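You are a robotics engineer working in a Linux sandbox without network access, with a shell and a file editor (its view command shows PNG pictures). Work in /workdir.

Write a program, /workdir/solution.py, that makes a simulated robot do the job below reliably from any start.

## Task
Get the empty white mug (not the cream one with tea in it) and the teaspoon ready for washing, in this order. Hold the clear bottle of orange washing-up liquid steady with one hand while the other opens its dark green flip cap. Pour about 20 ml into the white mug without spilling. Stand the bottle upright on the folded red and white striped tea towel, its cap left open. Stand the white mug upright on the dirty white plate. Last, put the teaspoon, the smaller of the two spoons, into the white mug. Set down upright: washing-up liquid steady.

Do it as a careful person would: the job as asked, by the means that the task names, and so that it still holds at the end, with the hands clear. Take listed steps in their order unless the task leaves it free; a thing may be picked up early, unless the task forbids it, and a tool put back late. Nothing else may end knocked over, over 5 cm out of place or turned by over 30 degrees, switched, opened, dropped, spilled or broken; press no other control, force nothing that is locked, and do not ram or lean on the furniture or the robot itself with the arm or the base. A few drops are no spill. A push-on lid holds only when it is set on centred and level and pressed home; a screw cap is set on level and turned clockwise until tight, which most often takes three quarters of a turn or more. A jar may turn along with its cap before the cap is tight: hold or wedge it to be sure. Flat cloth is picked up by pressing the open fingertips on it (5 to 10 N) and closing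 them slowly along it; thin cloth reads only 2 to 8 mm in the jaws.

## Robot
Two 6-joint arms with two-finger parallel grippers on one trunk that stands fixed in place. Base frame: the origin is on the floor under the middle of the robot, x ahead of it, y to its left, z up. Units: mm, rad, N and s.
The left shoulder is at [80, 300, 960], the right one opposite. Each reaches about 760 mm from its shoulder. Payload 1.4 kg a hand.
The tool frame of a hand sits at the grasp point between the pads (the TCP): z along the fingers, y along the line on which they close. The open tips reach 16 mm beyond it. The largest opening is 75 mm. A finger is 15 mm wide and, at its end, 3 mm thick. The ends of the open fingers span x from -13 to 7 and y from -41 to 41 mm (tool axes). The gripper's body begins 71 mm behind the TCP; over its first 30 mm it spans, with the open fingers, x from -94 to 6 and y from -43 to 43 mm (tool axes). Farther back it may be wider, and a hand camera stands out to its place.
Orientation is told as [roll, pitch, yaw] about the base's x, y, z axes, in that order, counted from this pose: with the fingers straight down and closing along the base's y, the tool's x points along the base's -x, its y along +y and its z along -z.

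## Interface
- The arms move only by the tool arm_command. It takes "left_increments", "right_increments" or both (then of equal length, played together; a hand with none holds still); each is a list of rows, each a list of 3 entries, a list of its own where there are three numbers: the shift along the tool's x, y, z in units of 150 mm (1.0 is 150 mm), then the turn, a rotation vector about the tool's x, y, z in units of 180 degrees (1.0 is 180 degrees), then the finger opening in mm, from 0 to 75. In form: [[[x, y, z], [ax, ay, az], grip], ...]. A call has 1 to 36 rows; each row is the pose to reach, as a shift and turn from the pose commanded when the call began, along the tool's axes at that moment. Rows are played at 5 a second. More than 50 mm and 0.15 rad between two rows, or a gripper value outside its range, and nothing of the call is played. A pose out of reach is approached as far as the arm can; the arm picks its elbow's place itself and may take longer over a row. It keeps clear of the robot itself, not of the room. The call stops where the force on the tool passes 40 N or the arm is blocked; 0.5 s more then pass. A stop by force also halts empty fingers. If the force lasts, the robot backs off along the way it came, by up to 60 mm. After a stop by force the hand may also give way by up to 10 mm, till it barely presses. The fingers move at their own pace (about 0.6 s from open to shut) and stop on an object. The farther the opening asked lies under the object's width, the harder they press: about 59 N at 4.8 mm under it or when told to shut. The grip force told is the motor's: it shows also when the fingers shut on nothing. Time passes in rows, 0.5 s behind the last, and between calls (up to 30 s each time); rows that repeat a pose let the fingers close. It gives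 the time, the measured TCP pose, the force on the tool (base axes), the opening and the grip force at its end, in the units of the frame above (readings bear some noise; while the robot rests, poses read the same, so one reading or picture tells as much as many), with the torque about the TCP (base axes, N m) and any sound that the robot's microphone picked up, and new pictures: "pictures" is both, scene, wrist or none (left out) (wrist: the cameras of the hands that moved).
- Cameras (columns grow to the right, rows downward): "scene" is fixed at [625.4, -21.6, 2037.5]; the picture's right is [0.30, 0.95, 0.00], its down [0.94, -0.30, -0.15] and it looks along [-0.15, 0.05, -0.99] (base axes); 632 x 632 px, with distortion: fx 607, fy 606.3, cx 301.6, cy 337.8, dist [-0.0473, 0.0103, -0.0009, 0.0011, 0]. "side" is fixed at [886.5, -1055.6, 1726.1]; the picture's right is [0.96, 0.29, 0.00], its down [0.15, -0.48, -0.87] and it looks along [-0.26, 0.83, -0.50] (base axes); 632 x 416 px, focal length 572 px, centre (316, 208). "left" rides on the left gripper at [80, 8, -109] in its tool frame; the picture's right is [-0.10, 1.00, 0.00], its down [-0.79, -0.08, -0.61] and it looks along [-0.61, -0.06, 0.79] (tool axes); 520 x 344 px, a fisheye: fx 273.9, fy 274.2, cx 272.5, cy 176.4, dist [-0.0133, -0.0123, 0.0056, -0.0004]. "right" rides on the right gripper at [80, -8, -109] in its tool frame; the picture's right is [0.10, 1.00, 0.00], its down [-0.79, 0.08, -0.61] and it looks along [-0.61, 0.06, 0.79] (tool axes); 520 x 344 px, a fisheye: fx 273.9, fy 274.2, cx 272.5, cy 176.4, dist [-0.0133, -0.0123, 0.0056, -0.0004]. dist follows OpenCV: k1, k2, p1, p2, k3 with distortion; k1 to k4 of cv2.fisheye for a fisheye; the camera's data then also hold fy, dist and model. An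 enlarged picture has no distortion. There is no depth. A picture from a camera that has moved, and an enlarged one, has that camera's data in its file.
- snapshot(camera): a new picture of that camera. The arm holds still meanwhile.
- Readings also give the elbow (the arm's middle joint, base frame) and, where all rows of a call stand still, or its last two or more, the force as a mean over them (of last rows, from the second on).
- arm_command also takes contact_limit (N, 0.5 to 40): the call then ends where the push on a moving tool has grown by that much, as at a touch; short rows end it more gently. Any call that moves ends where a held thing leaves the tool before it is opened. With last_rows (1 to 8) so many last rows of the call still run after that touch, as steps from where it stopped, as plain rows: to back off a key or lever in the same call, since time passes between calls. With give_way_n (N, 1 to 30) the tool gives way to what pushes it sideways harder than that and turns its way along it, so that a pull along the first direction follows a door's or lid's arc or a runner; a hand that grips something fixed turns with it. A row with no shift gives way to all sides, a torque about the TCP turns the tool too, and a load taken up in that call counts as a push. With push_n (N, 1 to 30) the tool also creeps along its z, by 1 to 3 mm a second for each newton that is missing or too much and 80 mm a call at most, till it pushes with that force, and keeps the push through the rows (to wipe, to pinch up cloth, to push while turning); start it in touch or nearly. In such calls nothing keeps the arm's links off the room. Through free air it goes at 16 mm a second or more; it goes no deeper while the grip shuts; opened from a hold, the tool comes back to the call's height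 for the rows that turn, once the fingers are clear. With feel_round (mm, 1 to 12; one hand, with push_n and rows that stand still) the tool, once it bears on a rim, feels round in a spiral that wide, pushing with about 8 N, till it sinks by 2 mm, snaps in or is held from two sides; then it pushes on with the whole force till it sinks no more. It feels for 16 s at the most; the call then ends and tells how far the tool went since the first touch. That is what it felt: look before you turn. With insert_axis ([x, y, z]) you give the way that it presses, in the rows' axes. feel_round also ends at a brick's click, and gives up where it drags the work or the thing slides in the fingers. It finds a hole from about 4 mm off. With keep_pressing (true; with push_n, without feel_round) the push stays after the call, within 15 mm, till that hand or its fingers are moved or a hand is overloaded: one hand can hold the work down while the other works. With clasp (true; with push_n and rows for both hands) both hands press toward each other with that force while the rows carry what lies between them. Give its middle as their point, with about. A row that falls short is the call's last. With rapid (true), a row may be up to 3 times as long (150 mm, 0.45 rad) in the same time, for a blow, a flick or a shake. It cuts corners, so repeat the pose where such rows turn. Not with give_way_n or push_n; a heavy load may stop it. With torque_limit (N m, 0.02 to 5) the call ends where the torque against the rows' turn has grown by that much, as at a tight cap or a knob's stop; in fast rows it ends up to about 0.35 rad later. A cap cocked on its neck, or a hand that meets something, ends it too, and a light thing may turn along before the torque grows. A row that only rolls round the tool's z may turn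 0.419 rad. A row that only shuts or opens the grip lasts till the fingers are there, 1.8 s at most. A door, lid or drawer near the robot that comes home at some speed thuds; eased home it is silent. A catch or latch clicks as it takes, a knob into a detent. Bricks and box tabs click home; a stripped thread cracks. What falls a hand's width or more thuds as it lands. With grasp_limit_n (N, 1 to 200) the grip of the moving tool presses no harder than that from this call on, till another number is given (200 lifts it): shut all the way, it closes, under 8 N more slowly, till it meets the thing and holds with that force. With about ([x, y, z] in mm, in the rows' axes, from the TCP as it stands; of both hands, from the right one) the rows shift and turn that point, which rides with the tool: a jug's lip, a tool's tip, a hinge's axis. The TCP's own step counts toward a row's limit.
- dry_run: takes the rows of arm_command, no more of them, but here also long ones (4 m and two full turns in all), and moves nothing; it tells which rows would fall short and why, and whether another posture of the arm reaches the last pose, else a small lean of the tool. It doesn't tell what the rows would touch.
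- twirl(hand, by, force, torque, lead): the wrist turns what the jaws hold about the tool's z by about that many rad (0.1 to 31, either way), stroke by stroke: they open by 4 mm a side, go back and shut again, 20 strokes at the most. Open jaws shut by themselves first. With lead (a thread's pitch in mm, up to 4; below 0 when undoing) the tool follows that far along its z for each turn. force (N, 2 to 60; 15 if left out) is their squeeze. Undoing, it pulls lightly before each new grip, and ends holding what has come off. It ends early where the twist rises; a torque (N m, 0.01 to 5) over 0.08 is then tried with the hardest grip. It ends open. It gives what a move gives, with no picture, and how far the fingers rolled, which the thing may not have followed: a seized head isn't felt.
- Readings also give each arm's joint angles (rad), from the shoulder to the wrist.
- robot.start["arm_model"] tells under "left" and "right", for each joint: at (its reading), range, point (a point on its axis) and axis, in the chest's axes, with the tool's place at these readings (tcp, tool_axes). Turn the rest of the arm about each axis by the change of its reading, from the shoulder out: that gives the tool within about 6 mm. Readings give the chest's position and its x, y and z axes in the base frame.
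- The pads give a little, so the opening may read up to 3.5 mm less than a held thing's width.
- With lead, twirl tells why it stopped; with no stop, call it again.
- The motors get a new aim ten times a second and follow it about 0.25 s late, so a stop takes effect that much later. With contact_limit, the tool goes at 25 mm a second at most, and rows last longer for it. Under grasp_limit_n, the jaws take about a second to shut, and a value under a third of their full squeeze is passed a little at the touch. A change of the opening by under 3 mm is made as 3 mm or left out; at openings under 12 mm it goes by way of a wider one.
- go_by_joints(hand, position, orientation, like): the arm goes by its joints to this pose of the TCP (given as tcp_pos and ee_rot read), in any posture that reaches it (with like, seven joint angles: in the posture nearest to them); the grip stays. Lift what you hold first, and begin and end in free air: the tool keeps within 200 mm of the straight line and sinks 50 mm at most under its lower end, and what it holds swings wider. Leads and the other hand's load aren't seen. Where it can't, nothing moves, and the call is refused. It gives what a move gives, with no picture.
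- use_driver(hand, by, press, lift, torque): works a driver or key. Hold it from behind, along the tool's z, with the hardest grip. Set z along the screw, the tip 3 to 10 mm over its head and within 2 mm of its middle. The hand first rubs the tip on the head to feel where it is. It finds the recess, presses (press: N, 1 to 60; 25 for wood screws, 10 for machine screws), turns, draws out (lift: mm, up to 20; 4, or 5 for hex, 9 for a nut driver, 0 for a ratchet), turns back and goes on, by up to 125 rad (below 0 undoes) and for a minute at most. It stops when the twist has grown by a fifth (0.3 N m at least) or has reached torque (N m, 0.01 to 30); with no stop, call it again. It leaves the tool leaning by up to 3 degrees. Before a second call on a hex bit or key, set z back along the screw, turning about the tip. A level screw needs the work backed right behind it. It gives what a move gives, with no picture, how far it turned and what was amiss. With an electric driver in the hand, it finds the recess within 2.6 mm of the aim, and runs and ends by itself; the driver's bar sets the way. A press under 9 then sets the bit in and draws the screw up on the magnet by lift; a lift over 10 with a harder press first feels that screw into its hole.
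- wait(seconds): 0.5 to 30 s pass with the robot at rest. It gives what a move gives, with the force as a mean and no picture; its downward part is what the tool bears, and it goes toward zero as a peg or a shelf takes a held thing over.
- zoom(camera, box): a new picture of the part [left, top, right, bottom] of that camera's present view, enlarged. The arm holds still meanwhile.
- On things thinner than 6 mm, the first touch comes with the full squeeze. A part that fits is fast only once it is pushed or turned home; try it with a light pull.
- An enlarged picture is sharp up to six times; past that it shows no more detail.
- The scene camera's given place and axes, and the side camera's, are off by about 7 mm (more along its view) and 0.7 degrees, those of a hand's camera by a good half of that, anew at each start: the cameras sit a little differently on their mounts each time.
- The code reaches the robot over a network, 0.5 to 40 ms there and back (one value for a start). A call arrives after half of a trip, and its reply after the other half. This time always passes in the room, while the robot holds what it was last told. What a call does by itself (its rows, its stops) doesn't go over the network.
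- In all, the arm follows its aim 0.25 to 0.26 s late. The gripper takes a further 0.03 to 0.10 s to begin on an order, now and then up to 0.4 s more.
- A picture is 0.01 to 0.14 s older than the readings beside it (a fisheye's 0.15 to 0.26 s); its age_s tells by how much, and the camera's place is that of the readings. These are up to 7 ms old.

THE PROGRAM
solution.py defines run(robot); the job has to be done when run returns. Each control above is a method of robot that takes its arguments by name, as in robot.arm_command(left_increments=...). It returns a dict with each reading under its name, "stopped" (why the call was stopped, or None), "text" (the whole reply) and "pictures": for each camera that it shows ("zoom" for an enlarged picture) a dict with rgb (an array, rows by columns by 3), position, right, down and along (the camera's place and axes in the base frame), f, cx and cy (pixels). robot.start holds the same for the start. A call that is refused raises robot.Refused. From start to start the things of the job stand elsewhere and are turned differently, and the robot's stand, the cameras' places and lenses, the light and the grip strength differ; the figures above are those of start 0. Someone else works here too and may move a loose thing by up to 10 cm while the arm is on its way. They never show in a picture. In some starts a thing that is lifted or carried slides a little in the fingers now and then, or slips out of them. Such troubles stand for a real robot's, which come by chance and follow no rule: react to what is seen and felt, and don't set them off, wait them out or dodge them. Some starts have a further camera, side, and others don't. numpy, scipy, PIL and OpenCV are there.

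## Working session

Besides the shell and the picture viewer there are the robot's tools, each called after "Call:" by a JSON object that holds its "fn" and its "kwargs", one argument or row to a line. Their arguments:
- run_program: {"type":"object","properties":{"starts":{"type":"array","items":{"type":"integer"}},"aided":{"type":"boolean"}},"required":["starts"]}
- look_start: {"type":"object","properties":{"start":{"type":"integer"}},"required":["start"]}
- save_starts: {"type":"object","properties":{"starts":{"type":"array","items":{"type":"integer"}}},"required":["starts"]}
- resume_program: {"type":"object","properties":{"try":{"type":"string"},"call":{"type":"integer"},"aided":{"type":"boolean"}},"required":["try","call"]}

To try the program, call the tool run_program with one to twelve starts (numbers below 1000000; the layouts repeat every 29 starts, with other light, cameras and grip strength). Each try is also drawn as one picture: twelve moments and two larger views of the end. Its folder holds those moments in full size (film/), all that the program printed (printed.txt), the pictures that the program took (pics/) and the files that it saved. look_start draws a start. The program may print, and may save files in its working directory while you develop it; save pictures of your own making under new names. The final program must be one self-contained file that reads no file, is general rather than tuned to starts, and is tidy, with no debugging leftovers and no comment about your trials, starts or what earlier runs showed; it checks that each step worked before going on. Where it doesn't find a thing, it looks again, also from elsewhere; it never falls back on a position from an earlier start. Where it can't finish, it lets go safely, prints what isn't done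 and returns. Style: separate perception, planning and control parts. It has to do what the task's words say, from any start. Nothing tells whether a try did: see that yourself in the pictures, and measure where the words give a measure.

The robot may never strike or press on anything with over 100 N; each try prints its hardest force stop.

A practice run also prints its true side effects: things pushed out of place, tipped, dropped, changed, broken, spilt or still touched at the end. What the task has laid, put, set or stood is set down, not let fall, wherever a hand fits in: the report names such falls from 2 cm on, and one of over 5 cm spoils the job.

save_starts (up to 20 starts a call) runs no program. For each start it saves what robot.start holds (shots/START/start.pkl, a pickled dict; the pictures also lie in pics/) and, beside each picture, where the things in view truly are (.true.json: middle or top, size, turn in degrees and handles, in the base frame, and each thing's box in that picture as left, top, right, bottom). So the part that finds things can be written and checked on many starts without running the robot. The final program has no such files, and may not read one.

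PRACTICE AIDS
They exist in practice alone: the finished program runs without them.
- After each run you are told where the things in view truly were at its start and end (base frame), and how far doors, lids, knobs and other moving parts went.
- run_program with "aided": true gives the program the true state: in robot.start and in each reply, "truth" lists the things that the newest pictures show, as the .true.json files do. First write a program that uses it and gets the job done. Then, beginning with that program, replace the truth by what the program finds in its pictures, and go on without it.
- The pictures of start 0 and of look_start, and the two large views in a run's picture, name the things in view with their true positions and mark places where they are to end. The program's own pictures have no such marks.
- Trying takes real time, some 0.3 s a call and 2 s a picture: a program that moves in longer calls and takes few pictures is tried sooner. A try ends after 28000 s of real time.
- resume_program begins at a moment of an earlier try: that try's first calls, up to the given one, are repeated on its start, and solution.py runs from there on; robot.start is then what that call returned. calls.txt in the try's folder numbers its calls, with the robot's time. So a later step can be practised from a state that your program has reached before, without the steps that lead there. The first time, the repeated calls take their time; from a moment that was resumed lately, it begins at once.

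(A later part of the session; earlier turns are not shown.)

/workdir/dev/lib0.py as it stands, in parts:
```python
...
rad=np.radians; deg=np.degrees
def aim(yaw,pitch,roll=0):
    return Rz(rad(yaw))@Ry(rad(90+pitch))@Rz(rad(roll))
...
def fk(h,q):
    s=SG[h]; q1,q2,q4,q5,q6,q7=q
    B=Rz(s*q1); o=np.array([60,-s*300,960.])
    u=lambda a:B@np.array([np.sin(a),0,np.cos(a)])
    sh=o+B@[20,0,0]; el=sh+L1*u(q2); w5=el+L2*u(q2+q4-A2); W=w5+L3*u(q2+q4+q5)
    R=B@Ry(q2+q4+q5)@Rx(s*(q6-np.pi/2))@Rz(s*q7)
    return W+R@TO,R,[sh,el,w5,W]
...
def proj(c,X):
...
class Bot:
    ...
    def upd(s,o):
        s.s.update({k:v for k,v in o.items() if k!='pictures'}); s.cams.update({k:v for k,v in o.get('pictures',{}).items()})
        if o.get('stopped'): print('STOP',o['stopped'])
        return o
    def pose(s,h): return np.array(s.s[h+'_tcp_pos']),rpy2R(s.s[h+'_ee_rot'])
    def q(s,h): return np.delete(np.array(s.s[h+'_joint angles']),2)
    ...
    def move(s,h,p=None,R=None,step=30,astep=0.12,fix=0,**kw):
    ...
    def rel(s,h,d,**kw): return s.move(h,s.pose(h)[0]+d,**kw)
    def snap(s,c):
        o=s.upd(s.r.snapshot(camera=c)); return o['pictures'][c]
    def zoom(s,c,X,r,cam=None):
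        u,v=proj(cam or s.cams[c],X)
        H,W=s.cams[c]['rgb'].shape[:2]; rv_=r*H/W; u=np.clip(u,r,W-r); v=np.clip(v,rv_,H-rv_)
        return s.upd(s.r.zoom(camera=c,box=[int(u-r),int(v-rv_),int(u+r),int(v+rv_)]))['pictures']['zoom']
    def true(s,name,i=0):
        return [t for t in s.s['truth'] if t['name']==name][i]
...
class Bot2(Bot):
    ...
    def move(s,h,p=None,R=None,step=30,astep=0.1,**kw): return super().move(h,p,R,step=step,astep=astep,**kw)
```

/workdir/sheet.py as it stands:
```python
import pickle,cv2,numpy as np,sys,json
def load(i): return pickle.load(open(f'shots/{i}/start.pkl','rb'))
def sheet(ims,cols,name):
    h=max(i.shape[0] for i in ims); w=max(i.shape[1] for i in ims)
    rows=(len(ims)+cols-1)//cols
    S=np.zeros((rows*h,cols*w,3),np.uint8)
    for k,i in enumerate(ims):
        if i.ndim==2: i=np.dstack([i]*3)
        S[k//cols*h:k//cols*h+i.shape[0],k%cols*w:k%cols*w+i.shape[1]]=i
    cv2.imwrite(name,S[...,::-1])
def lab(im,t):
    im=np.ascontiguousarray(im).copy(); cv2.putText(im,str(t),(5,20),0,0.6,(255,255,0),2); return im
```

```bash
cd /workdir; cat > dev/e7.py <<'E'
def run(robot):
    b=Bot2(robot); b.grip['right']=0; b.grip['left']=60
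    h='right'; up=np.array([0,0,1.])
    b.bias[h]=np.array([0,-69,-9,-114,-16,14])*1e-3
    b.cmd[h]=fk(h,b.q(h)+np.array([1.42,-68.92,-8.88,-114.16,-16.21,14.22])*1e-3)[:2]
    b.snap('right'); b.snap('scene'); b.snap('side')
    P=np.array([560,20,1080.]); R=aim(40,3)
    b.move(h,P,R,fix=2)
    def level():
        b.upd(robot.wait(seconds=2)); c=b.snap('right'); robot.zoom(camera='right',box=[190,110,350,270])
        t=b.true('washing-up liquid bottle'); print('   ',b.s['t'],t['centre'],t['tilt'],b.pose(h)[0],b.s['right_force'],b.s['right_opening'])
    def rolls(a):
        o=b.upd(robot.arm_command(right_increments=[[[0,0,0],[0,0,-x/180],0] for x in a])); return o
    level()
    for tilt,hold in (TH,):
        rolls([20,40,60,70]); t0=b.s['t']
        d=tilt-70+2.5
        rolls(list(np.linspace(0,d,4)[1:])); t1=b.s['t']
        b.upd(robot.wait(seconds=hold)); b.zoom('scene',P+[-70,80,-60],60); b.snap('right'); tr=b.true('washing-up liquid bottle'); t2=b.s['t']; q7=b.q(h)[5]
        rolls(list(-np.linspace(0,d,4)[1:])); t3=b.s['t']
        rolls([-20,-40,-60,-70]); print(tilt,tr,deg(q7),t0,t1,t2,t3); level(); b.zoom('scene',P+[-70,80,-60],60)
E
(cat dev/lib0.py; echo "TH=(100,2)"; cat dev/e7.py) > solution.py
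```

```text
(no output)
```

Call:
{"fn": "resume_program", "kwargs": {
  "try": "014_start14",
  "call": 85,
  "aided": true
}}

```text
start 14: the program ran to its end; ended at 79 s after 20 calls; force stops 0; side effects: spilled 30 ml or g; washing up liquid is still touched; something was spilt; picture: runs/017_start14/film.png
truly, at the start (base frame, mm): washing-up liquid bottle middle [520.0, -44.0, 1007.0], turned -134.0 degrees; flip lid middle [519.0, -43.0, 1118.0], turned to -0.0 degrees (shut 0.0, open 150.0); mug middle [485.0, 294.0, 947.0], turned -163.0 degrees; folded tea towel middle [777.0, -106.0, 908.0], turned -33.0 degrees; side plate middle [530.0, -220.0, 910.0], turned -90.0 degrees; teaspoon middle [467.0, -366.0, 907.0], turned 173.0 degrees; cutlery drawer middle [609.0, 50.0, 754.0], slid to 0.0 (shut 0.0, open 400.0); food cupboard door middle [424.0, -451.0, 503.0], turned to 0.0 degrees (shut 0.0, open 100.0)
truly, at the end (base frame, mm): washing-up liquid bottle middle [545.0, 21.0, 1043.0], turned -139.0 degrees; flip lid middle [563.0, -1.0, 1156.0], turned to 147.0 degrees (shut 0.0, open 150.0); mug middle [485.0, 294.0, 947.0], turned -163.0 degrees; folded tea towel middle [777.0, -106.0, 908.0], turned -33.0 degrees; side plate middle [530.0, -220.0, 910.0], turned -90.0 degrees; teaspoon middle [467.0, -366.0, 907.0], turned 173.0 degrees; cereal bowl middle [815.0, 115.0, 934.0], turned -90.0 degrees; cutlery drawer middle [609.0, 50.0, 754.0], slid to 0.0 (shut 0.0, open 400.0); spoon middle [755.0, 235.0, 909.0], turned -16.0 degrees; mug middle [780.0, -310.0, 947.0], turned -70.0 degrees; fork middle [775.0, 325.0, 911.0], turned 18.0 degrees
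truly, parts that move: flip lid turns from 0 (shut) to 150 (open) degrees: -0 at the start, -0 to 147 on the way, 147 at the end; cutlery drawer slides from 0 (shut) to 400 (open) mm: 0 at the start, 0 to 0 on the way, 0 at the end; food cupboard door turns from 0 (shut) to 100 (open) degrees: 0 at the start, 0 to 0 on the way, 0 at the end
64.6 right -> [ 560.   20. 1080.] err [-0.6 -4.  11.1] [ 0.74 -0.77 -0.3 ] F [-8.8, -5.2, -5.8] op 44.6 56.8
65.3 right -> [ 560.   20. 1080.] err [-1.1  0.6  5.2] [ 0.39 -0.61  0.22] F [-0.8, -0.5, -3.3] op 44.6 56.7
66.1 right -> [ 560.   20. 1080.] err [ 0.4 -1.   3.7] [ 0.28 -0.4  -0.29] F [-2.1, -1.1, -5.9] op 44.6 56.6
    68.6 [545.0, 18.0, 1058.0] 2 [ 560.    20.  1083.2] [-2.2, -1.1, -3.5] 44.6
100 {'name': 'washing-up liquid bottle', 'centre': [570.0, -4.0, 1094.0], 'size': [82.0, 46.0, 214.0], 'yaw': -138.0, 'tilt': 101, 'foot_top_z': [1048.0, 1139.0]} -101.58541707669495 70.0 71.1 73.6 74.8
    78.8 [545.0, 21.0, 1043.0] 1 [ 560.4   22.4 1068.4] [-1.0, 0.6, -5.8] 44.6
```

```bash
cd /workdir; (cat dev/lib0.py; echo "TH=(100,8)"; cat dev/e7.py) > solution.py
```

```text
(no output)
```

Call:
{"fn": "resume_program", "kwargs": {
  "try": "014_start14",
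  "call": 85,
  "aided": true
}}

```text
start 14: the program ran to its end; ended at 85 s after 20 calls; force stops 0; side effects: spilled 81 ml or g; washing up liquid is still touched; something was spilt; picture: runs/018_start14/film.png
truly, at the start (base frame, mm): washing-up liquid bottle middle [520.0, -44.0, 1007.0], turned -134.0 degrees; flip lid middle [519.0, -43.0, 1118.0], turned to -0.0 degrees (shut 0.0, open 150.0); mug middle [485.0, 294.0, 947.0], turned -163.0 degrees; folded tea towel middle [777.0, -106.0, 908.0], turned -33.0 degrees; side plate middle [530.0, -220.0, 910.0], turned -90.0 degrees; teaspoon middle [467.0, -366.0, 907.0], turned 173.0 degrees; cutlery drawer middle [609.0, 50.0, 754.0], slid to 0.0 (shut 0.0, open 400.0); food cupboard door middle [424.0, -451.0, 503.0], turned to 0.0 degrees (shut 0.0, open 100.0)
truly, at the end (base frame, mm): washing-up liquid bottle middle [546.0, 17.0, 1042.0], turned -139.0 degrees; flip lid middle [563.0, -5.0, 1154.0], turned to 147.0 degrees (shut 0.0, open 150.0); mug middle [485.0, 294.0, 947.0], turned -163.0 degrees; folded tea towel middle [777.0, -106.0, 908.0], turned -33.0 degrees; side plate middle [530.0, -220.0, 910.0], turned -90.0 degrees; teaspoon middle [467.0, -366.0, 907.0], turned 173.0 degrees; cereal bowl middle [815.0, 115.0, 934.0], turned -90.0 degrees; cutlery drawer middle [609.0, 50.0, 754.0], slid to 0.0 (shut 0.0, open 400.0); spoon middle [755.0, 235.0, 909.0], turned -16.0 degrees; mug middle [780.0, -310.0, 947.0], turned -70.0 degrees; fork middle [775.0, 325.0, 911.0], turned 18.0 degrees
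truly, parts that move: flip lid turns from 0 (shut) to 150 (open) degrees: -0 at the start, -0 to 147 on the way, 147 at the end; cutlery drawer slides from 0 (shut) to 400 (open) mm: 0 at the start, 0 to 0 on the way, 0 at the end; food cupboard door turns from 0 (shut) to 100 (open) degrees: 0 at the start, 0 to 0 on the way, 0 at the end
64.6 right -> [ 560.   20. 1080.] err [-0.5 -2.8 11.6] [ 0.81 -0.72 -0.47] F [-9.4, -5.8, -6.3] op 44.6 56.8
65.3 right -> [ 560.   20. 1080.] err [-1.8  1.1  9.4] [ 0.56 -1.1   0.4 ] F [1.9, 1.4, -0.2] op 44.6 56.7
66.0 right -> [ 560.   20. 1080.] err [ 0.4 -2.3  3.5] [ 0.15 -0.37 -0.41] F [1.3, 0.3, -1.7] op 44.6 56.6
    68.6 [545.0, 16.0, 1059.0] 2 [ 560.3   17.8 1083. ] [-0.7, -0.5, -1.7] 44.6
100 {'name': 'washing-up liquid bottle', 'centre': [571.0, -7.0, 1087.0], 'size': [82.0, 46.0, 214.0], 'yaw': -138.0, 'tilt': 101, 'foot_top_z': [1042.0, 1133.0]} -101.41352973815572 70.1 71.2 79.7 80.9
    84.9 [546.0, 17.0, 1042.0] 1 [ 561.3   18.9 1066.9] [-0.4, 1.0, -5.4] 44.6
```

```bash
cd /workdir; (cat dev/lib0.py; echo "TH=(112,8)"; cat dev/e7.py) > solution.py
```

```text
(no output)
```

Call:
{"fn": "resume_program", "kwargs": {
  "try": "014_start14",
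  "call": 85,
  "aided": true
}}

```text
start 14: the program ran to its end; ended at 85 s after 20 calls; force stops 0; side effects: spilled 83 ml or g; washing up liquid is still touched; something was spilt; picture: runs/019_start14/film.png
truly, at the start (base frame, mm): washing-up liquid bottle middle [520.0, -44.0, 1007.0], turned -134.0 degrees; flip lid middle [519.0, -43.0, 1118.0], turned to -0.0 degrees (shut 0.0, open 150.0); mug middle [485.0, 294.0, 947.0], turned -163.0 degrees; folded tea towel middle [777.0, -106.0, 908.0], turned -33.0 degrees; side plate middle [530.0, -220.0, 910.0], turned -90.0 degrees; teaspoon middle [467.0, -366.0, 907.0], turned 173.0 degrees; cutlery drawer middle [609.0, 50.0, 754.0], slid to 0.0 (shut 0.0, open 400.0); food cupboard door middle [424.0, -451.0, 503.0], turned to 0.0 degrees (shut 0.0, open 100.0)
truly, at the end (base frame, mm): washing-up liquid bottle middle [547.0, 21.0, 1051.0], turned -138.0 degrees; flip lid middle [562.0, -3.0, 1163.0], turned to 147.0 degrees (shut 0.0, open 150.0); mug middle [485.0, 294.0, 947.0], turned -163.0 degrees; folded tea towel middle [777.0, -106.0, 908.0], turned -33.0 degrees; side plate middle [530.0, -220.0, 910.0], turned -90.0 degrees; teaspoon middle [467.0, -366.0, 907.0], turned 173.0 degrees; cereal bowl middle [815.0, 115.0, 934.0], turned -90.0 degrees; cutlery drawer middle [609.0, 50.0, 754.0], slid to 0.0 (shut 0.0, open 400.0); spoon middle [755.0, 235.0, 909.0], turned -16.0 degrees; mug middle [780.0, -310.0, 947.0], turned -70.0 degrees; fork middle [775.0, 325.0, 911.0], turned 18.0 degrees
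truly, parts that move: flip lid turns from 0 (shut) to 150 (open) degrees: -0 at the start, -0 to 147 on the way, 147 at the end; cutlery drawer slides from 0 (shut) to 400 (open) mm: 0 at the start, 0 to 0 on the way, 0 at the end; food cupboard door turns from 0 (shut) to 100 (open) degrees: 0 at the start, 0 to 0 on the way, 0 at the end
64.6 right -> [ 560.   20. 1080.] err [-0.7 -3.5 12. ] [ 0.87 -0.96 -0.35] F [-6.3, -3.8, -3.5] op 44.6 56.8
65.3 right -> [ 560.   20. 1080.] err [-2.1  0.3  2.5] [-0.08 -0.03 -0.01] F [-1.7, -1.5, -3.8] op 44.6 56.7
66.1 right -> [ 560.   20. 1080.] err [-0.8 -0.9  3.3] [ 0.2  -0.25  0.11] F [-4.1, -2.8, -4.0] op 44.6 56.6
    68.6 [544.0, 17.0, 1059.0] 2 [ 559.2   19.1 1083.4] [-3.6, -2.2, -3.2] 44.6
112 {'name': 'washing-up liquid bottle', 'centre': [570.0, 0.0, 1106.0], 'size': [82.0, 46.0, 214.0], 'yaw': -137.0, 'tilt': 114, 'foot_top_z': [1039.0, 1172.0]} -114.30508012859924 70.0 71.1 79.6 80.9
    84.7 [547.0, 21.0, 1051.0] 2 [ 562.1   22.2 1076.2] [-0.3, 1.0, -5.1] 44.6
```

```bash
cd /workdir; (cat dev/lib0.py; echo "TH=(92,8)"; cat dev/e7.py) > solution.py
```

```text
(no output)
```

Call:
{"fn": "resume_program", "kwargs": {
  "try": "014_start14",
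  "call": 85,
  "aided": true
}}

```text
start 14: the program ran to its end; ended at 85 s after 20 calls; force stops 0; side effects: spilled 79 ml or g; washing up liquid is still touched; something was spilt; picture: runs/020_start14/film.png
truly, at the start (base frame, mm): washing-up liquid bottle middle [520.0, -44.0, 1007.0], turned -134.0 degrees; flip lid middle [519.0, -43.0, 1118.0], turned to -0.0 degrees (shut 0.0, open 150.0); mug middle [485.0, 294.0, 947.0], turned -163.0 degrees; folded tea towel middle [777.0, -106.0, 908.0], turned -33.0 degrees; side plate middle [530.0, -220.0, 910.0], turned -90.0 degrees; teaspoon middle [467.0, -366.0, 907.0], turned 173.0 degrees; cutlery drawer middle [609.0, 50.0, 754.0], slid to 0.0 (shut 0.0, open 400.0); food cupboard door middle [424.0, -451.0, 503.0], turned to 0.0 degrees (shut 0.0, open 100.0)
truly, at the end (base frame, mm): washing-up liquid bottle middle [547.0, 21.0, 1053.0], turned -138.0 degrees; flip lid middle [562.0, -2.0, 1165.0], turned to 147.0 degrees (shut 0.0, open 150.0); mug middle [485.0, 294.0, 947.0], turned -163.0 degrees; folded tea towel middle [777.0, -106.0, 908.0], turned -33.0 degrees; side plate middle [530.0, -220.0, 910.0], turned -90.0 degrees; teaspoon middle [467.0, -366.0, 907.0], turned 173.0 degrees; cereal bowl middle [815.0, 115.0, 934.0], turned -90.0 degrees; cutlery drawer middle [609.0, 50.0, 754.0], slid to 0.0 (shut 0.0, open 400.0); spoon middle [755.0, 235.0, 909.0], turned -16.0 degrees; mug middle [780.0, -310.0, 947.0], turned -70.0 degrees; fork middle [775.0, 325.0, 911.0], turned 18.0 degrees
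truly, parts that move: flip lid turns from 0 (shut) to 150 (open) degrees: -0 at the start, -0 to 147 on the way, 147 at the end; cutlery drawer slides from 0 (shut) to 400 (open) mm: 0 at the start, 0 to 0 on the way, 0 at the end; food cupboard door turns from 0 (shut) to 100 (open) degrees: 0 at the start, 0 to 0 on the way, 0 at the end
64.6 right -> [ 560.   20. 1080.] err [-0.7 -3.5 12. ] [ 0.87 -0.96 -0.35] F [-6.3, -3.8, -3.5] op 44.6 56.8
65.3 right -> [ 560.   20. 1080.] err [-2.1  0.3  2.5] [-0.08 -0.03 -0.01] F [-1.7, -1.5, -3.8] op 44.6 56.7
66.1 right -> [ 560.   20. 1080.] err [-0.8 -0.9  3.3] [ 0.2  -0.25  0.11] F [-4.1, -2.8, -4.0] op 44.6 56.6
    68.6 [544.0, 17.0, 1059.0] 2 [ 559.2   19.1 1083.4] [-3.6, -2.2, -3.2] 44.6
92 {'name': 'washing-up liquid bottle', 'centre': [572.0, -6.0, 1097.0], 'size': [82.0, 46.0, 214.0], 'yaw': -137.0, 'tilt': 93, 'foot_top_z': [1066.0, 1127.0]} -93.6213037243765 70.0 71.1 79.6 80.8
    84.6 [547.0, 21.0, 1053.0] 2 [ 561.9   22.6 1078.3] [-0.8, 0.8, -5.7] 44.6
```

```bash
cd /workdir; python3 - <<'E'
import glob,cv2,json
from sheet import *
exec(open('dev/lib0.py').read())
ims=[]
for r in ('020','018','019'):
    fs=sorted(glob.glob(f'runs/{r}_start14/pics/*zoom.png'))
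    T=[f for f in fs if cv2.imread(f).shape[0]==632]
    for f in T:
        im=cv2.imread(f)[...,::-1].copy(); ims.append(lab(im,r))
sheet(ims[0::2]+ims[1::2],3,'view/a.png')
E
```

```text
(no output)
```

View /workdir/view/a.png

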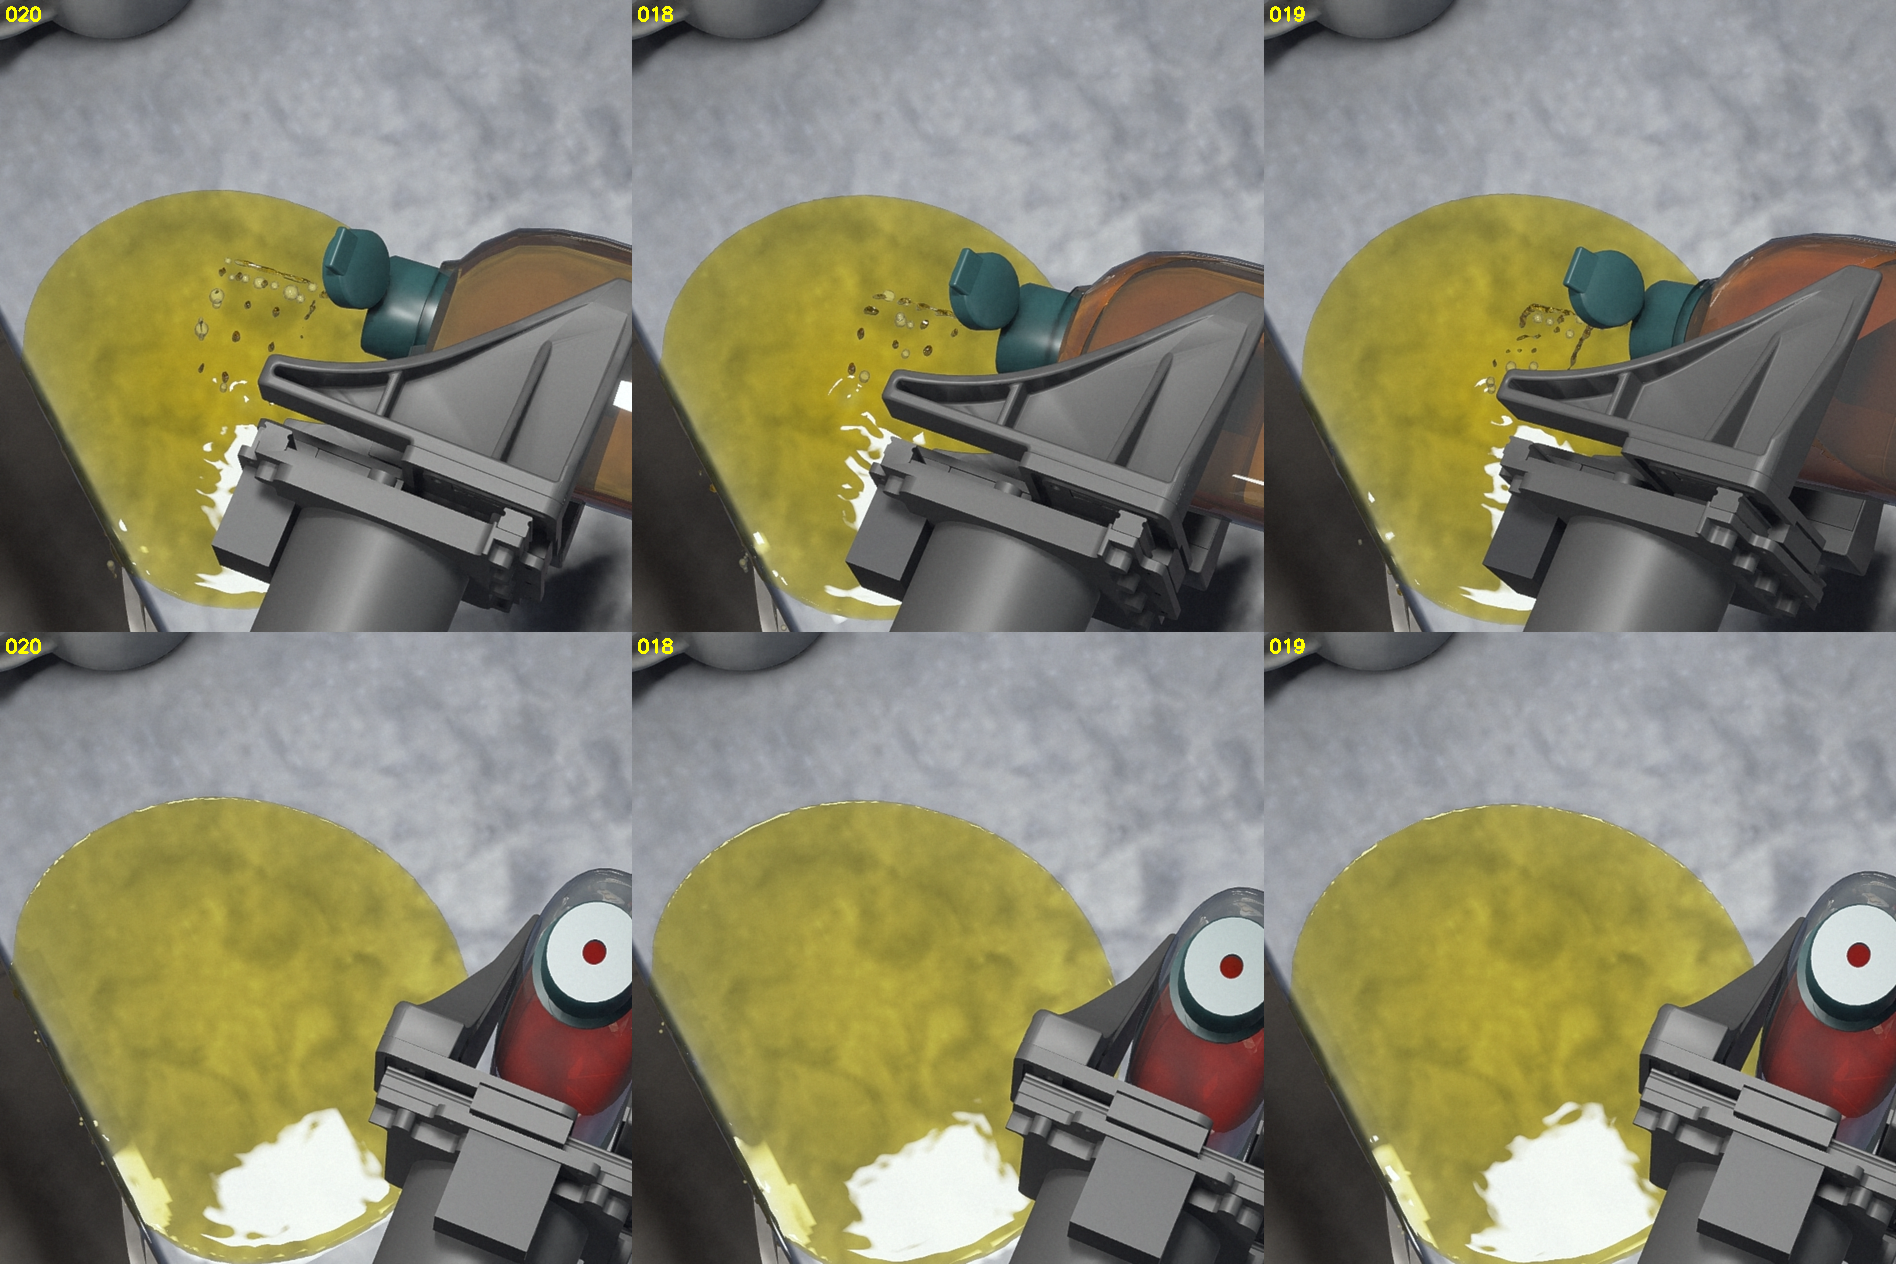

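```bash
cd /workdir; python3 - <<'E'
import glob,cv2,json
exec(open('dev/lib0.py').read())
def back(c,u,v,z):
    d=np.array(c['along'])+np.array(c['right'])*(u-c['cx'])/c['f']+np.array(c['down'])*(v-c['cy'])/c['f']; o=np.array(c['position']); return o+d*(z-o[2])/d[2]
for r,ctr,tilt,yaw in (('017',[570,-4,1094],101,-138),('020',[572,-6,1097],93,-137),('018',[571,-7,1087],101,-138),('019',[570,0,1106],114,-137)):
    fs=sorted(glob.glob(f'runs/{r}_start14/pics/*zoom.png'))
    T=[f for f in fs if cv2.imread(f).shape[0]==632]
    f=T[1]; im=cv2.imread(f).astype(float); c=json.load(open(f[:-3]+'json'))
    m=((im[...,1]-im[...,0])>25).astype(np.uint8); cs=max(cv2.findContours(m,0,1)[0],key=len); (x,y),rr=cv2.minEnclosingCircle(cs)
    ax=np.array([np.cos(rad(yaw-90))*np.sin(rad(tilt)),np.sin(rad(yaw-90))*np.sin(rad(tilt)),np.cos(rad(tilt))]); mouth=ctr+107*ax
    cc={k:np.array(v) for k,v in c.items()}
    P=back(c,x,y,900); print(r,(x,y,rr),P,mouth,proj(cc,mouth),np.linalg.norm((P-mouth)[:2]),P-mouth)
E
```

```text
017 (228.92214965820312, 400.10174560546875, 150.56509399414062) [459.   120.42 900.  ] [ 499.72   74.06 1073.58] [382.45 328.36] 61.707399459304554 [ -40.71   46.37 -173.58]
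020 (230.09222412109375, 396.900634765625, 243.1859893798828) [459.98 121.34 900.  ] [ 499.13   72.15 1091.4 ] [383.89 318.68] 62.86884370522532 [ -39.15   49.19 -191.4 ]
018 (241.3450469970703, 404.4571533203125, 246.7396240234375) [462.4  116.68 900.  ] [ 500.72   71.06 1066.58] [389.35 340.76] 59.579463900417096 [ -38.32   45.63 -166.58]
019 (256.0903625488281, 404.8963623046875, 244.64254760742188) [467.29 113.9  900.  ] [ 503.34   71.49 1062.48] [395.68 339.49] 55.654100937414135 [ -36.04   42.41 -162.48]
```

```bash
cd /workdir; cat > dev/e8.py <<'E'
def run(robot):
    b=Bot2(robot); log=[]
    b.rel('left',[-30,0,140]); b.rel('right',[-30,0,140])
    c=b.cams['scene']; print(c['position'])
    h='right'
    b.move(h,[400,-250,1250],aim(10,0)); b.move(h,[640,-120,1250],aim(18,0),fix=1)
    for roll,g in ((0,75),(90,75),(-90,0),(0,0)):
        b.move(h,[640,-120,1250],aim(18,0,roll),fix=1,grip=g)
        p,R=b.pose(h)
        z=b.zoom('scene',p+R@[0,0,-90],110); s=b.snap('scene'); w=b.snap('right')
        log.append((p,R,b.q(h),g,z,s,w))
    pickle.dump(log,open('hand.pkl','wb'))
E
cat dev/lib0.py dev/e8.py > solution.py
```

```text
(no output)
```

Call:
{"fn": "run_program", "kwargs": {
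  "starts": [0],
  "aided": true
}}

```text
start 0: the program crashed; ended at 18 s after 17 calls; force stops 0; side effects: none; picture: runs/021_start0/film.png
truly, at the start (base frame, mm): washing-up liquid bottle middle [597.0, 171.0, 1007.0], turned -101.0 degrees; flip lid middle [596.0, 171.0, 1118.0], turned to -0.0 degrees (shut 0.0, open 150.0); mug middle [479.0, 218.0, 947.0], turned 23.0 degrees; folded tea towel middle [761.0, 1.0, 908.0], turned 43.0 degrees; side plate middle [517.0, -78.0, 910.0], turned 10.0 degrees; teaspoon middle [453.0, -276.0, 907.0], turned -167.0 degrees; cutlery drawer middle [609.0, 150.0, 754.0], slid to 0.0 (shut 0.0, open 400.0); tumbler middle [600.0, -570.0, 946.0], turned -90.0 degrees; food cupboard door middle [424.0, -351.0, 503.0], turned to 0.0 degrees (shut 0.0, open 100.0); utensil drawer middle [608.0, 150.0, 600.0], slid to 0.0 (shut 0.0, open 400.0); mug middle [740.0, -370.0, 947.0], turned -125.0 degrees
truly, at the end (base frame, mm): washing-up liquid bottle middle [597.0, 171.0, 1007.0], turned -101.0 degrees; flip lid middle [596.0, 171.0, 1118.0], turned to -0.0 degrees (shut 0.0, open 150.0); mug middle [479.0, 218.0, 947.0], turned 23.0 degrees; folded tea towel middle [761.0, 1.0, 908.0], turned 43.0 degrees; side plate middle [517.0, -78.0, 910.0], turned 10.0 degrees; teaspoon middle [453.0, -276.0, 907.0], turned -167.0 degrees; mug middle [780.0, -210.0, 947.0], turned -70.0 degrees; mug middle [740.0, -370.0, 947.0], turned -125.0 degrees; kettle lid middle [1001.0, -273.0, 1115.0], turned to -0.0 degrees (shut 0.0, open 82.0)
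truly, parts that move: flip lid turns from 0 (shut) to 150 (open) degrees: -0 at the start, -0 to -0 on the way, -0 at the end; cutlery drawer slides from 0 (shut) to 400 (open) mm: 0 at the start, 0 to 0 on the way, 0 at the end; food cupboard door turns from 0 (shut) to 100 (open) degrees: 0 at the start, 0 to 0 on the way, 0 at the end; utensil drawer slides from 0 (shut) to 400 (open) mm: 0 at the start, 0 to 0 on the way, 0 at the end; kettle lid turns from 0 (shut) to 82 (open) degrees: -0 at the start, -0 to -0 on the way, -0 at the end
25
18.0 right -> [ 640. -120. 1250.] err [-0.1  0.8  0.2] [-146.79  -47.46    0.08] F [5.4, 0.5, 2.9] op 0.0 44.7
UNREACH -0.05986400641169709 76.22577393131547
UNREACH -0.15959029881937292 78.59220544656546
UNREACH -0.259320204427552 80.7998021437574
UNREACH -0.3590536114013747 82.82548740610429
UNREACH -0.4587902858135342 84.64791522002866
UNREACH -0.5585298801782681 86.2477397617543
UNREACH -0.6582719463389588 87.60786741490483
UNREACH -0.7580159522083418 88.7136857552619
UNREACH -0.8577613017075776 89.55326418163963
UNREACH -0.9575073571234971 90.11752125381071
UNREACH -1.0572534630073789 90.40035441924942
UNREACH -1.0072063365018566 90.39872865219809
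UNREACH -0.907462044813443 90.11272155590706
UNREACH -0.8077195331190774 89.54552364123703
UNREACH -0.7079792910267009 88.70339372997915
UNREACH -0.6082417160914888 87.59557067063685
UNREACH -0.5085070998497669 86.23414372882797
UNREACH -0.40877561807098806 84.63388506014996
UNREACH -0.30904732559474013 82.81204853736995
UNREACH -0.20932215593713854 80.78813984822733
UNREACH -0.10959992566169818 78.58366318457723
UNREACH -0.009880343321394758 76.22185000581266
Traceback (most recent call last):
  File "solution.py", line 115, in run
    b.move(h,[640,-120,1250],aim(18,0,roll),fix=1,grip=g)
    ~~~~~~^^^^^^^^^^^^^^^^^^^^^^^^^^^^^^^^^^^^^^^^^^^^^^^
  File "solution.py", line 107, in move
    def move(s,h,p=None,R=None,step=30,astep=0.1,**kw): return super().move(h,p,R,step=step,astep=astep,**kw)
                                                               ~~~~~~~~~~~~^^^^^^^^^^^^^^^^^^^^^^^^^^^^^^^^^^
  File "solution.py", line 70, in move
    o=s.path(h,[(p0+(p-p0)*k/n,R0@rv(w*k/n)) for k in range(1,n+1)],**kw)
  File "solution.py", line 104, in path
    def path(s,h,poses,**kw): return s.play(h,poses,**kw)
                                     ~~~~~~^^^^^^^^^^^^^^
  File "solution.py", line 100, in play
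    o=s.upd(s.r.arm_command(**{h+'_increments':rows},**kw)); s.cmd[h]=C[i:i+36][-1]
            ~~~~~~~~~~~~~~~^^^^^^^^^^^^^^^^^^^^^^^^^^^^^^^
Refused: row 1 steps farther than a row can; nothing moved
```

```bash
cd /workdir; sed -i 's/((0,75),(90,75),(-90,0),(0,0))/((0,75),(90,75),(0,0),(-90,0))/' dev/e8.py; cat dev/lib0.py dev/e8.py > solution.py
```

```text
(no output)
```

Call:
{"fn": "run_program", "kwargs": {
  "starts": [0],
  "aided": true
}}

```text
start 0: the program ran to its end; ended at 25 s after 25 calls; force stops 0; side effects: none; picture: runs/022_start0/film.png
truly, at the start (base frame, mm): washing-up liquid bottle middle [597.0, 171.0, 1007.0], turned -101.0 degrees; flip lid middle [596.0, 171.0, 1118.0], turned to -0.0 degrees (shut 0.0, open 150.0); mug middle [479.0, 218.0, 947.0], turned 23.0 degrees; folded tea towel middle [761.0, 1.0, 908.0], turned 43.0 degrees; side plate middle [517.0, -78.0, 910.0], turned 10.0 degrees; teaspoon middle [453.0, -276.0, 907.0], turned -167.0 degrees; cutlery drawer middle [609.0, 150.0, 754.0], slid to 0.0 (shut 0.0, open 400.0); tumbler middle [600.0, -570.0, 946.0], turned -90.0 degrees; food cupboard door middle [424.0, -351.0, 503.0], turned to 0.0 degrees (shut 0.0, open 100.0); utensil drawer middle [608.0, 150.0, 600.0], slid to 0.0 (shut 0.0, open 400.0); mug middle [740.0, -370.0, 947.0], turned -125.0 degrees
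truly, at the end (base frame, mm): washing-up liquid bottle middle [597.0, 171.0, 1007.0], turned -101.0 degrees; flip lid middle [596.0, 171.0, 1118.0], turned to -0.0 degrees (shut 0.0, open 150.0); mug middle [479.0, 218.0, 947.0], turned 23.0 degrees; folded tea towel middle [761.0, 1.0, 908.0], turned 43.0 degrees; side plate middle [517.0, -78.0, 910.0], turned 10.0 degrees; teaspoon middle [453.0, -276.0, 907.0], turned -167.0 degrees; mug middle [780.0, -210.0, 947.0], turned -70.0 degrees; mug middle [740.0, -370.0, 947.0], turned -125.0 degrees; kettle lid middle [1001.0, -273.0, 1115.0], turned to -0.0 degrees (shut 0.0, open 82.0)
truly, parts that move: flip lid turns from 0 (shut) to 150 (open) degrees: -0 at the start, -0 to -0 on the way, -0 at the end; cutlery drawer slides from 0 (shut) to 400 (open) mm: 0 at the start, 0 to 0 on the way, 0 at the end; food cupboard door turns from 0 (shut) to 100 (open) degrees: 0 at the start, 0 to 0 on the way, 0 at the end; utensil drawer slides from 0 (shut) to 400 (open) mm: 0 at the start, 0 to 0 on the way, 0 at the end; kettle lid turns from 0 (shut) to 82 (open) degrees: -0 at the start, -0 to -0 on the way, -0 at the end; kettle switch turns from 0 (shut) to 14 (open) degrees: 0 at the start, 0 to 0 on the way, 0 at the end
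1.6 left -> [ 275.7  299.9 1024.8] err [-2.   0.5  0.6] [0.   0.52 0.  ] F [1.4, -0.7, -2.1] op 74.9 0.1
3.1 right -> [ 275.7 -301.7 1024.2] err [-1.   0.3  1.1] [-0.11  0.29 -0.23] F [-0.7, 0.4, -2.5] op 74.9 0.1
[ 625.4  -21.6 2037.5]
6.8 right -> [ 400. -250. 1250.] err [-2.   0.3  1.8] [-0.29 -0.55  0.2 ] F [2.1, -2.4, 5.0] op 74.9 0.0
9.3 right -> [ 640. -120. 1250.] err [ 1.5  0.2 -1.9] [0.29 0.26 0.11] F [-10.8, -3.2, -7.6] op 74.9 0.1
10.2 right -> [ 640. -120. 1250.] err [ 2.1  0.1 -6.3] [-0.33  0.59 -0.41] F [-4.0, -1.9, -4.3] op 74.9 0.0
10.9 right -> [ 640. -120. 1250.] err [ 0.8 -0.7  0. ] [ 0.24  0.14 -0.07] F [-2.5, -0.1, -4.0] op 74.9 0.0
11.6 right -> [ 640. -120. 1250.] err [-0.2  1.1  0.4] [ 0.01 -0.1   0.12] F [9.8, 2.5, 7.1] op 74.9 0.1
15.4 right -> [ 640. -120. 1250.] err [-0.1  1.  -0.9] [-0.29  0.14  0.21] F [5.0, 1.9, 1.4] op 74.9 0.0
16.2 right -> [ 640. -120. 1250.] err [ 0.7 -0.5 -0.6] [ 0.08  0.13 -0.08] F [9.1, 2.6, 4.5] op 74.9 0.0
20.0 right -> [ 640. -120. 1250.] err [-1.1 -1.1  3.7] [ 0.2  -0.46  0.05] F [3.2, 0.8, 2.2] op 0.0 44.4
20.7 right -> [ 640. -120. 1250.] err [-1.4 -0.3  1.5] [ 0.1   0.03 -0.3 ] F [-8.8, -3.3, -7.6] op 0.0 43.8
24.5 right -> [ 640. -120. 1250.] err [ 1.9  0.1 -4. ] [-0.16  0.48 -0.11] F [10.2, 3.4, 5.2] op 0.0 44.7
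25.2 right -> [ 640. -120. 1250.] err [ 1.  -0.5 -1.4] [0.11 0.02 0.  ] F [7.6, 2.6, 3.9] op 0.0 44.1
```

```bash
cd /workdir; cat > dev/handview.py <<'E'
exec(open('/workdir/dev/lib0.py').read())
from sheet import *
L=pickle.load(open('runs/022_start0/hand.pkl','rb'))
ims=[]
for k,(p,R,q,g,z,s,w) in enumerate(L):
    z={a:np.array(b) if isinstance(b,list) else b for a,b in z.items()}
    # orthophoto in the horizontal tool plane through the middle of the hand
    u,v=np.meshgrid(np.arange(-280,50,0.36),np.arange(-150,130,0.36))
    e=R[:,0] if k in (1,3) else R[:,1]; off=np.zeros(3) if k in (1,3) else R[:,0]*-40
    X=p+off+u[...,None]*R[:,2]+v[...,None]*e
    m=proj(z,X).astype(np.float32); im=cv2.remap(z['rgb'],m[...,0],m[...,1],1); im=np.clip(255*(im/255.)**0.6,0,255).astype(np.uint8)
    for a in range(-280,50,20):
        x=int((a+280)/0.36); cv2.line(im,(x,0),(x,im.shape[0]),(255,255,0) if a%100==0 else (0,160,0),1); cv2.putText(im,str(a),(x+1,12),0,0.4,(255,255,0))
    for a in range(-140,130,20):
        y=int((a+150)/0.36); cv2.line(im,(0,y),(im.shape[1],y),(255,255,0) if a%100==0 else (0,160,0),1); cv2.putText(im,str(a),(1,y),0,0.4,(255,255,0))
    ims.append(im)
sheet(ims,2,'view/a.png')
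E
PYTHONPATH=. python3 dev/handview.py
```

```text
Traceback (most recent call last):
  File "/workdir/dev/handview.py", line 1, in <module>
    exec(open('/workdir/dev/lib0.py').read())
    ~~~~^^^^^^^^^^^^^^^^^^^^^^^^^^^^^^^^^^^^^
  File "<string>", line 1, in <module>
ModuleNotFoundError: No module named 'cv2'
```

View /workdir/view/a.png

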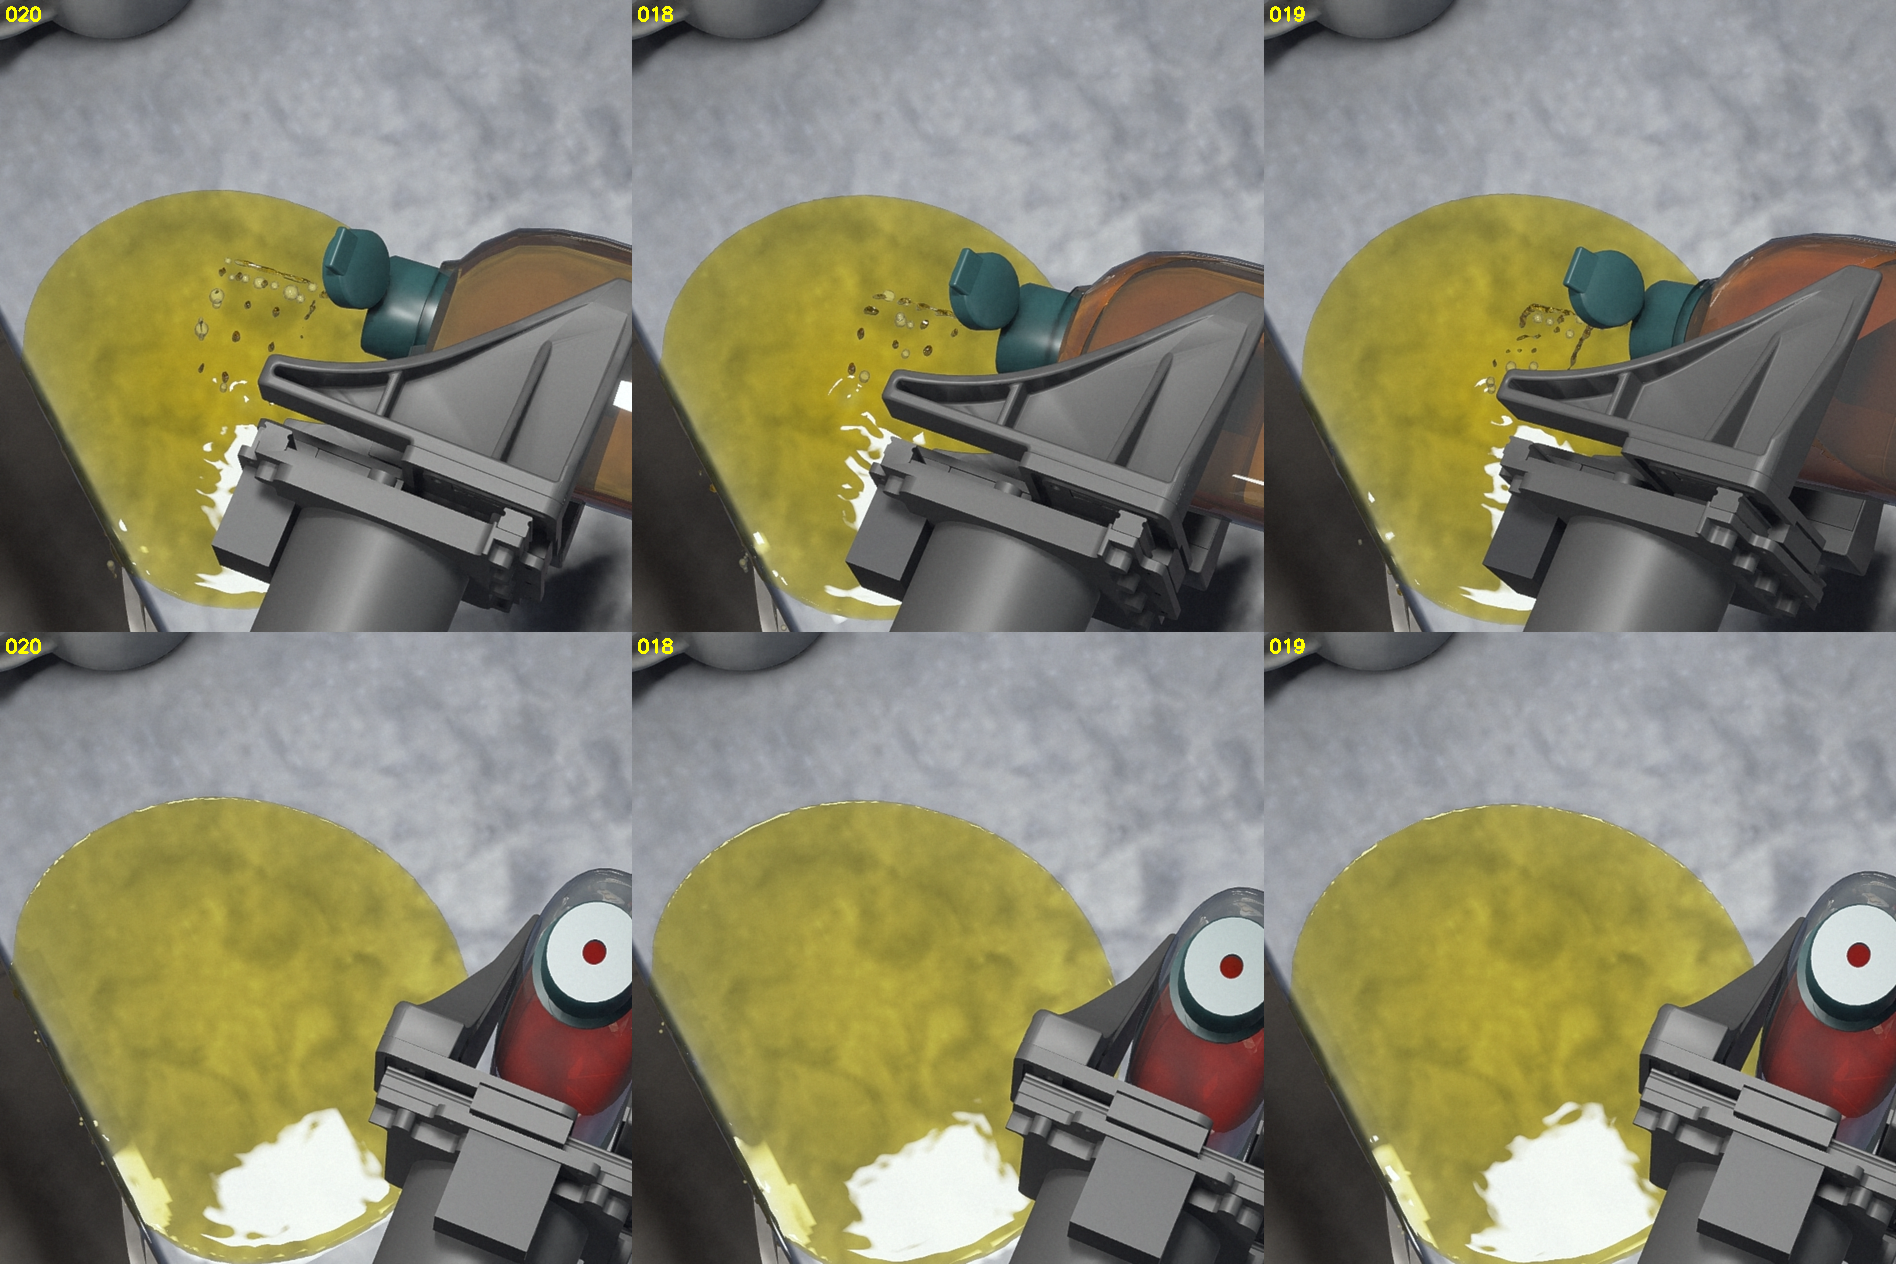

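```bash
cd /workdir; rm view/a.png; PYTHONPATH=$PYTHONPATH:. python3 dev/handview.py
```

```text
(no output)
```

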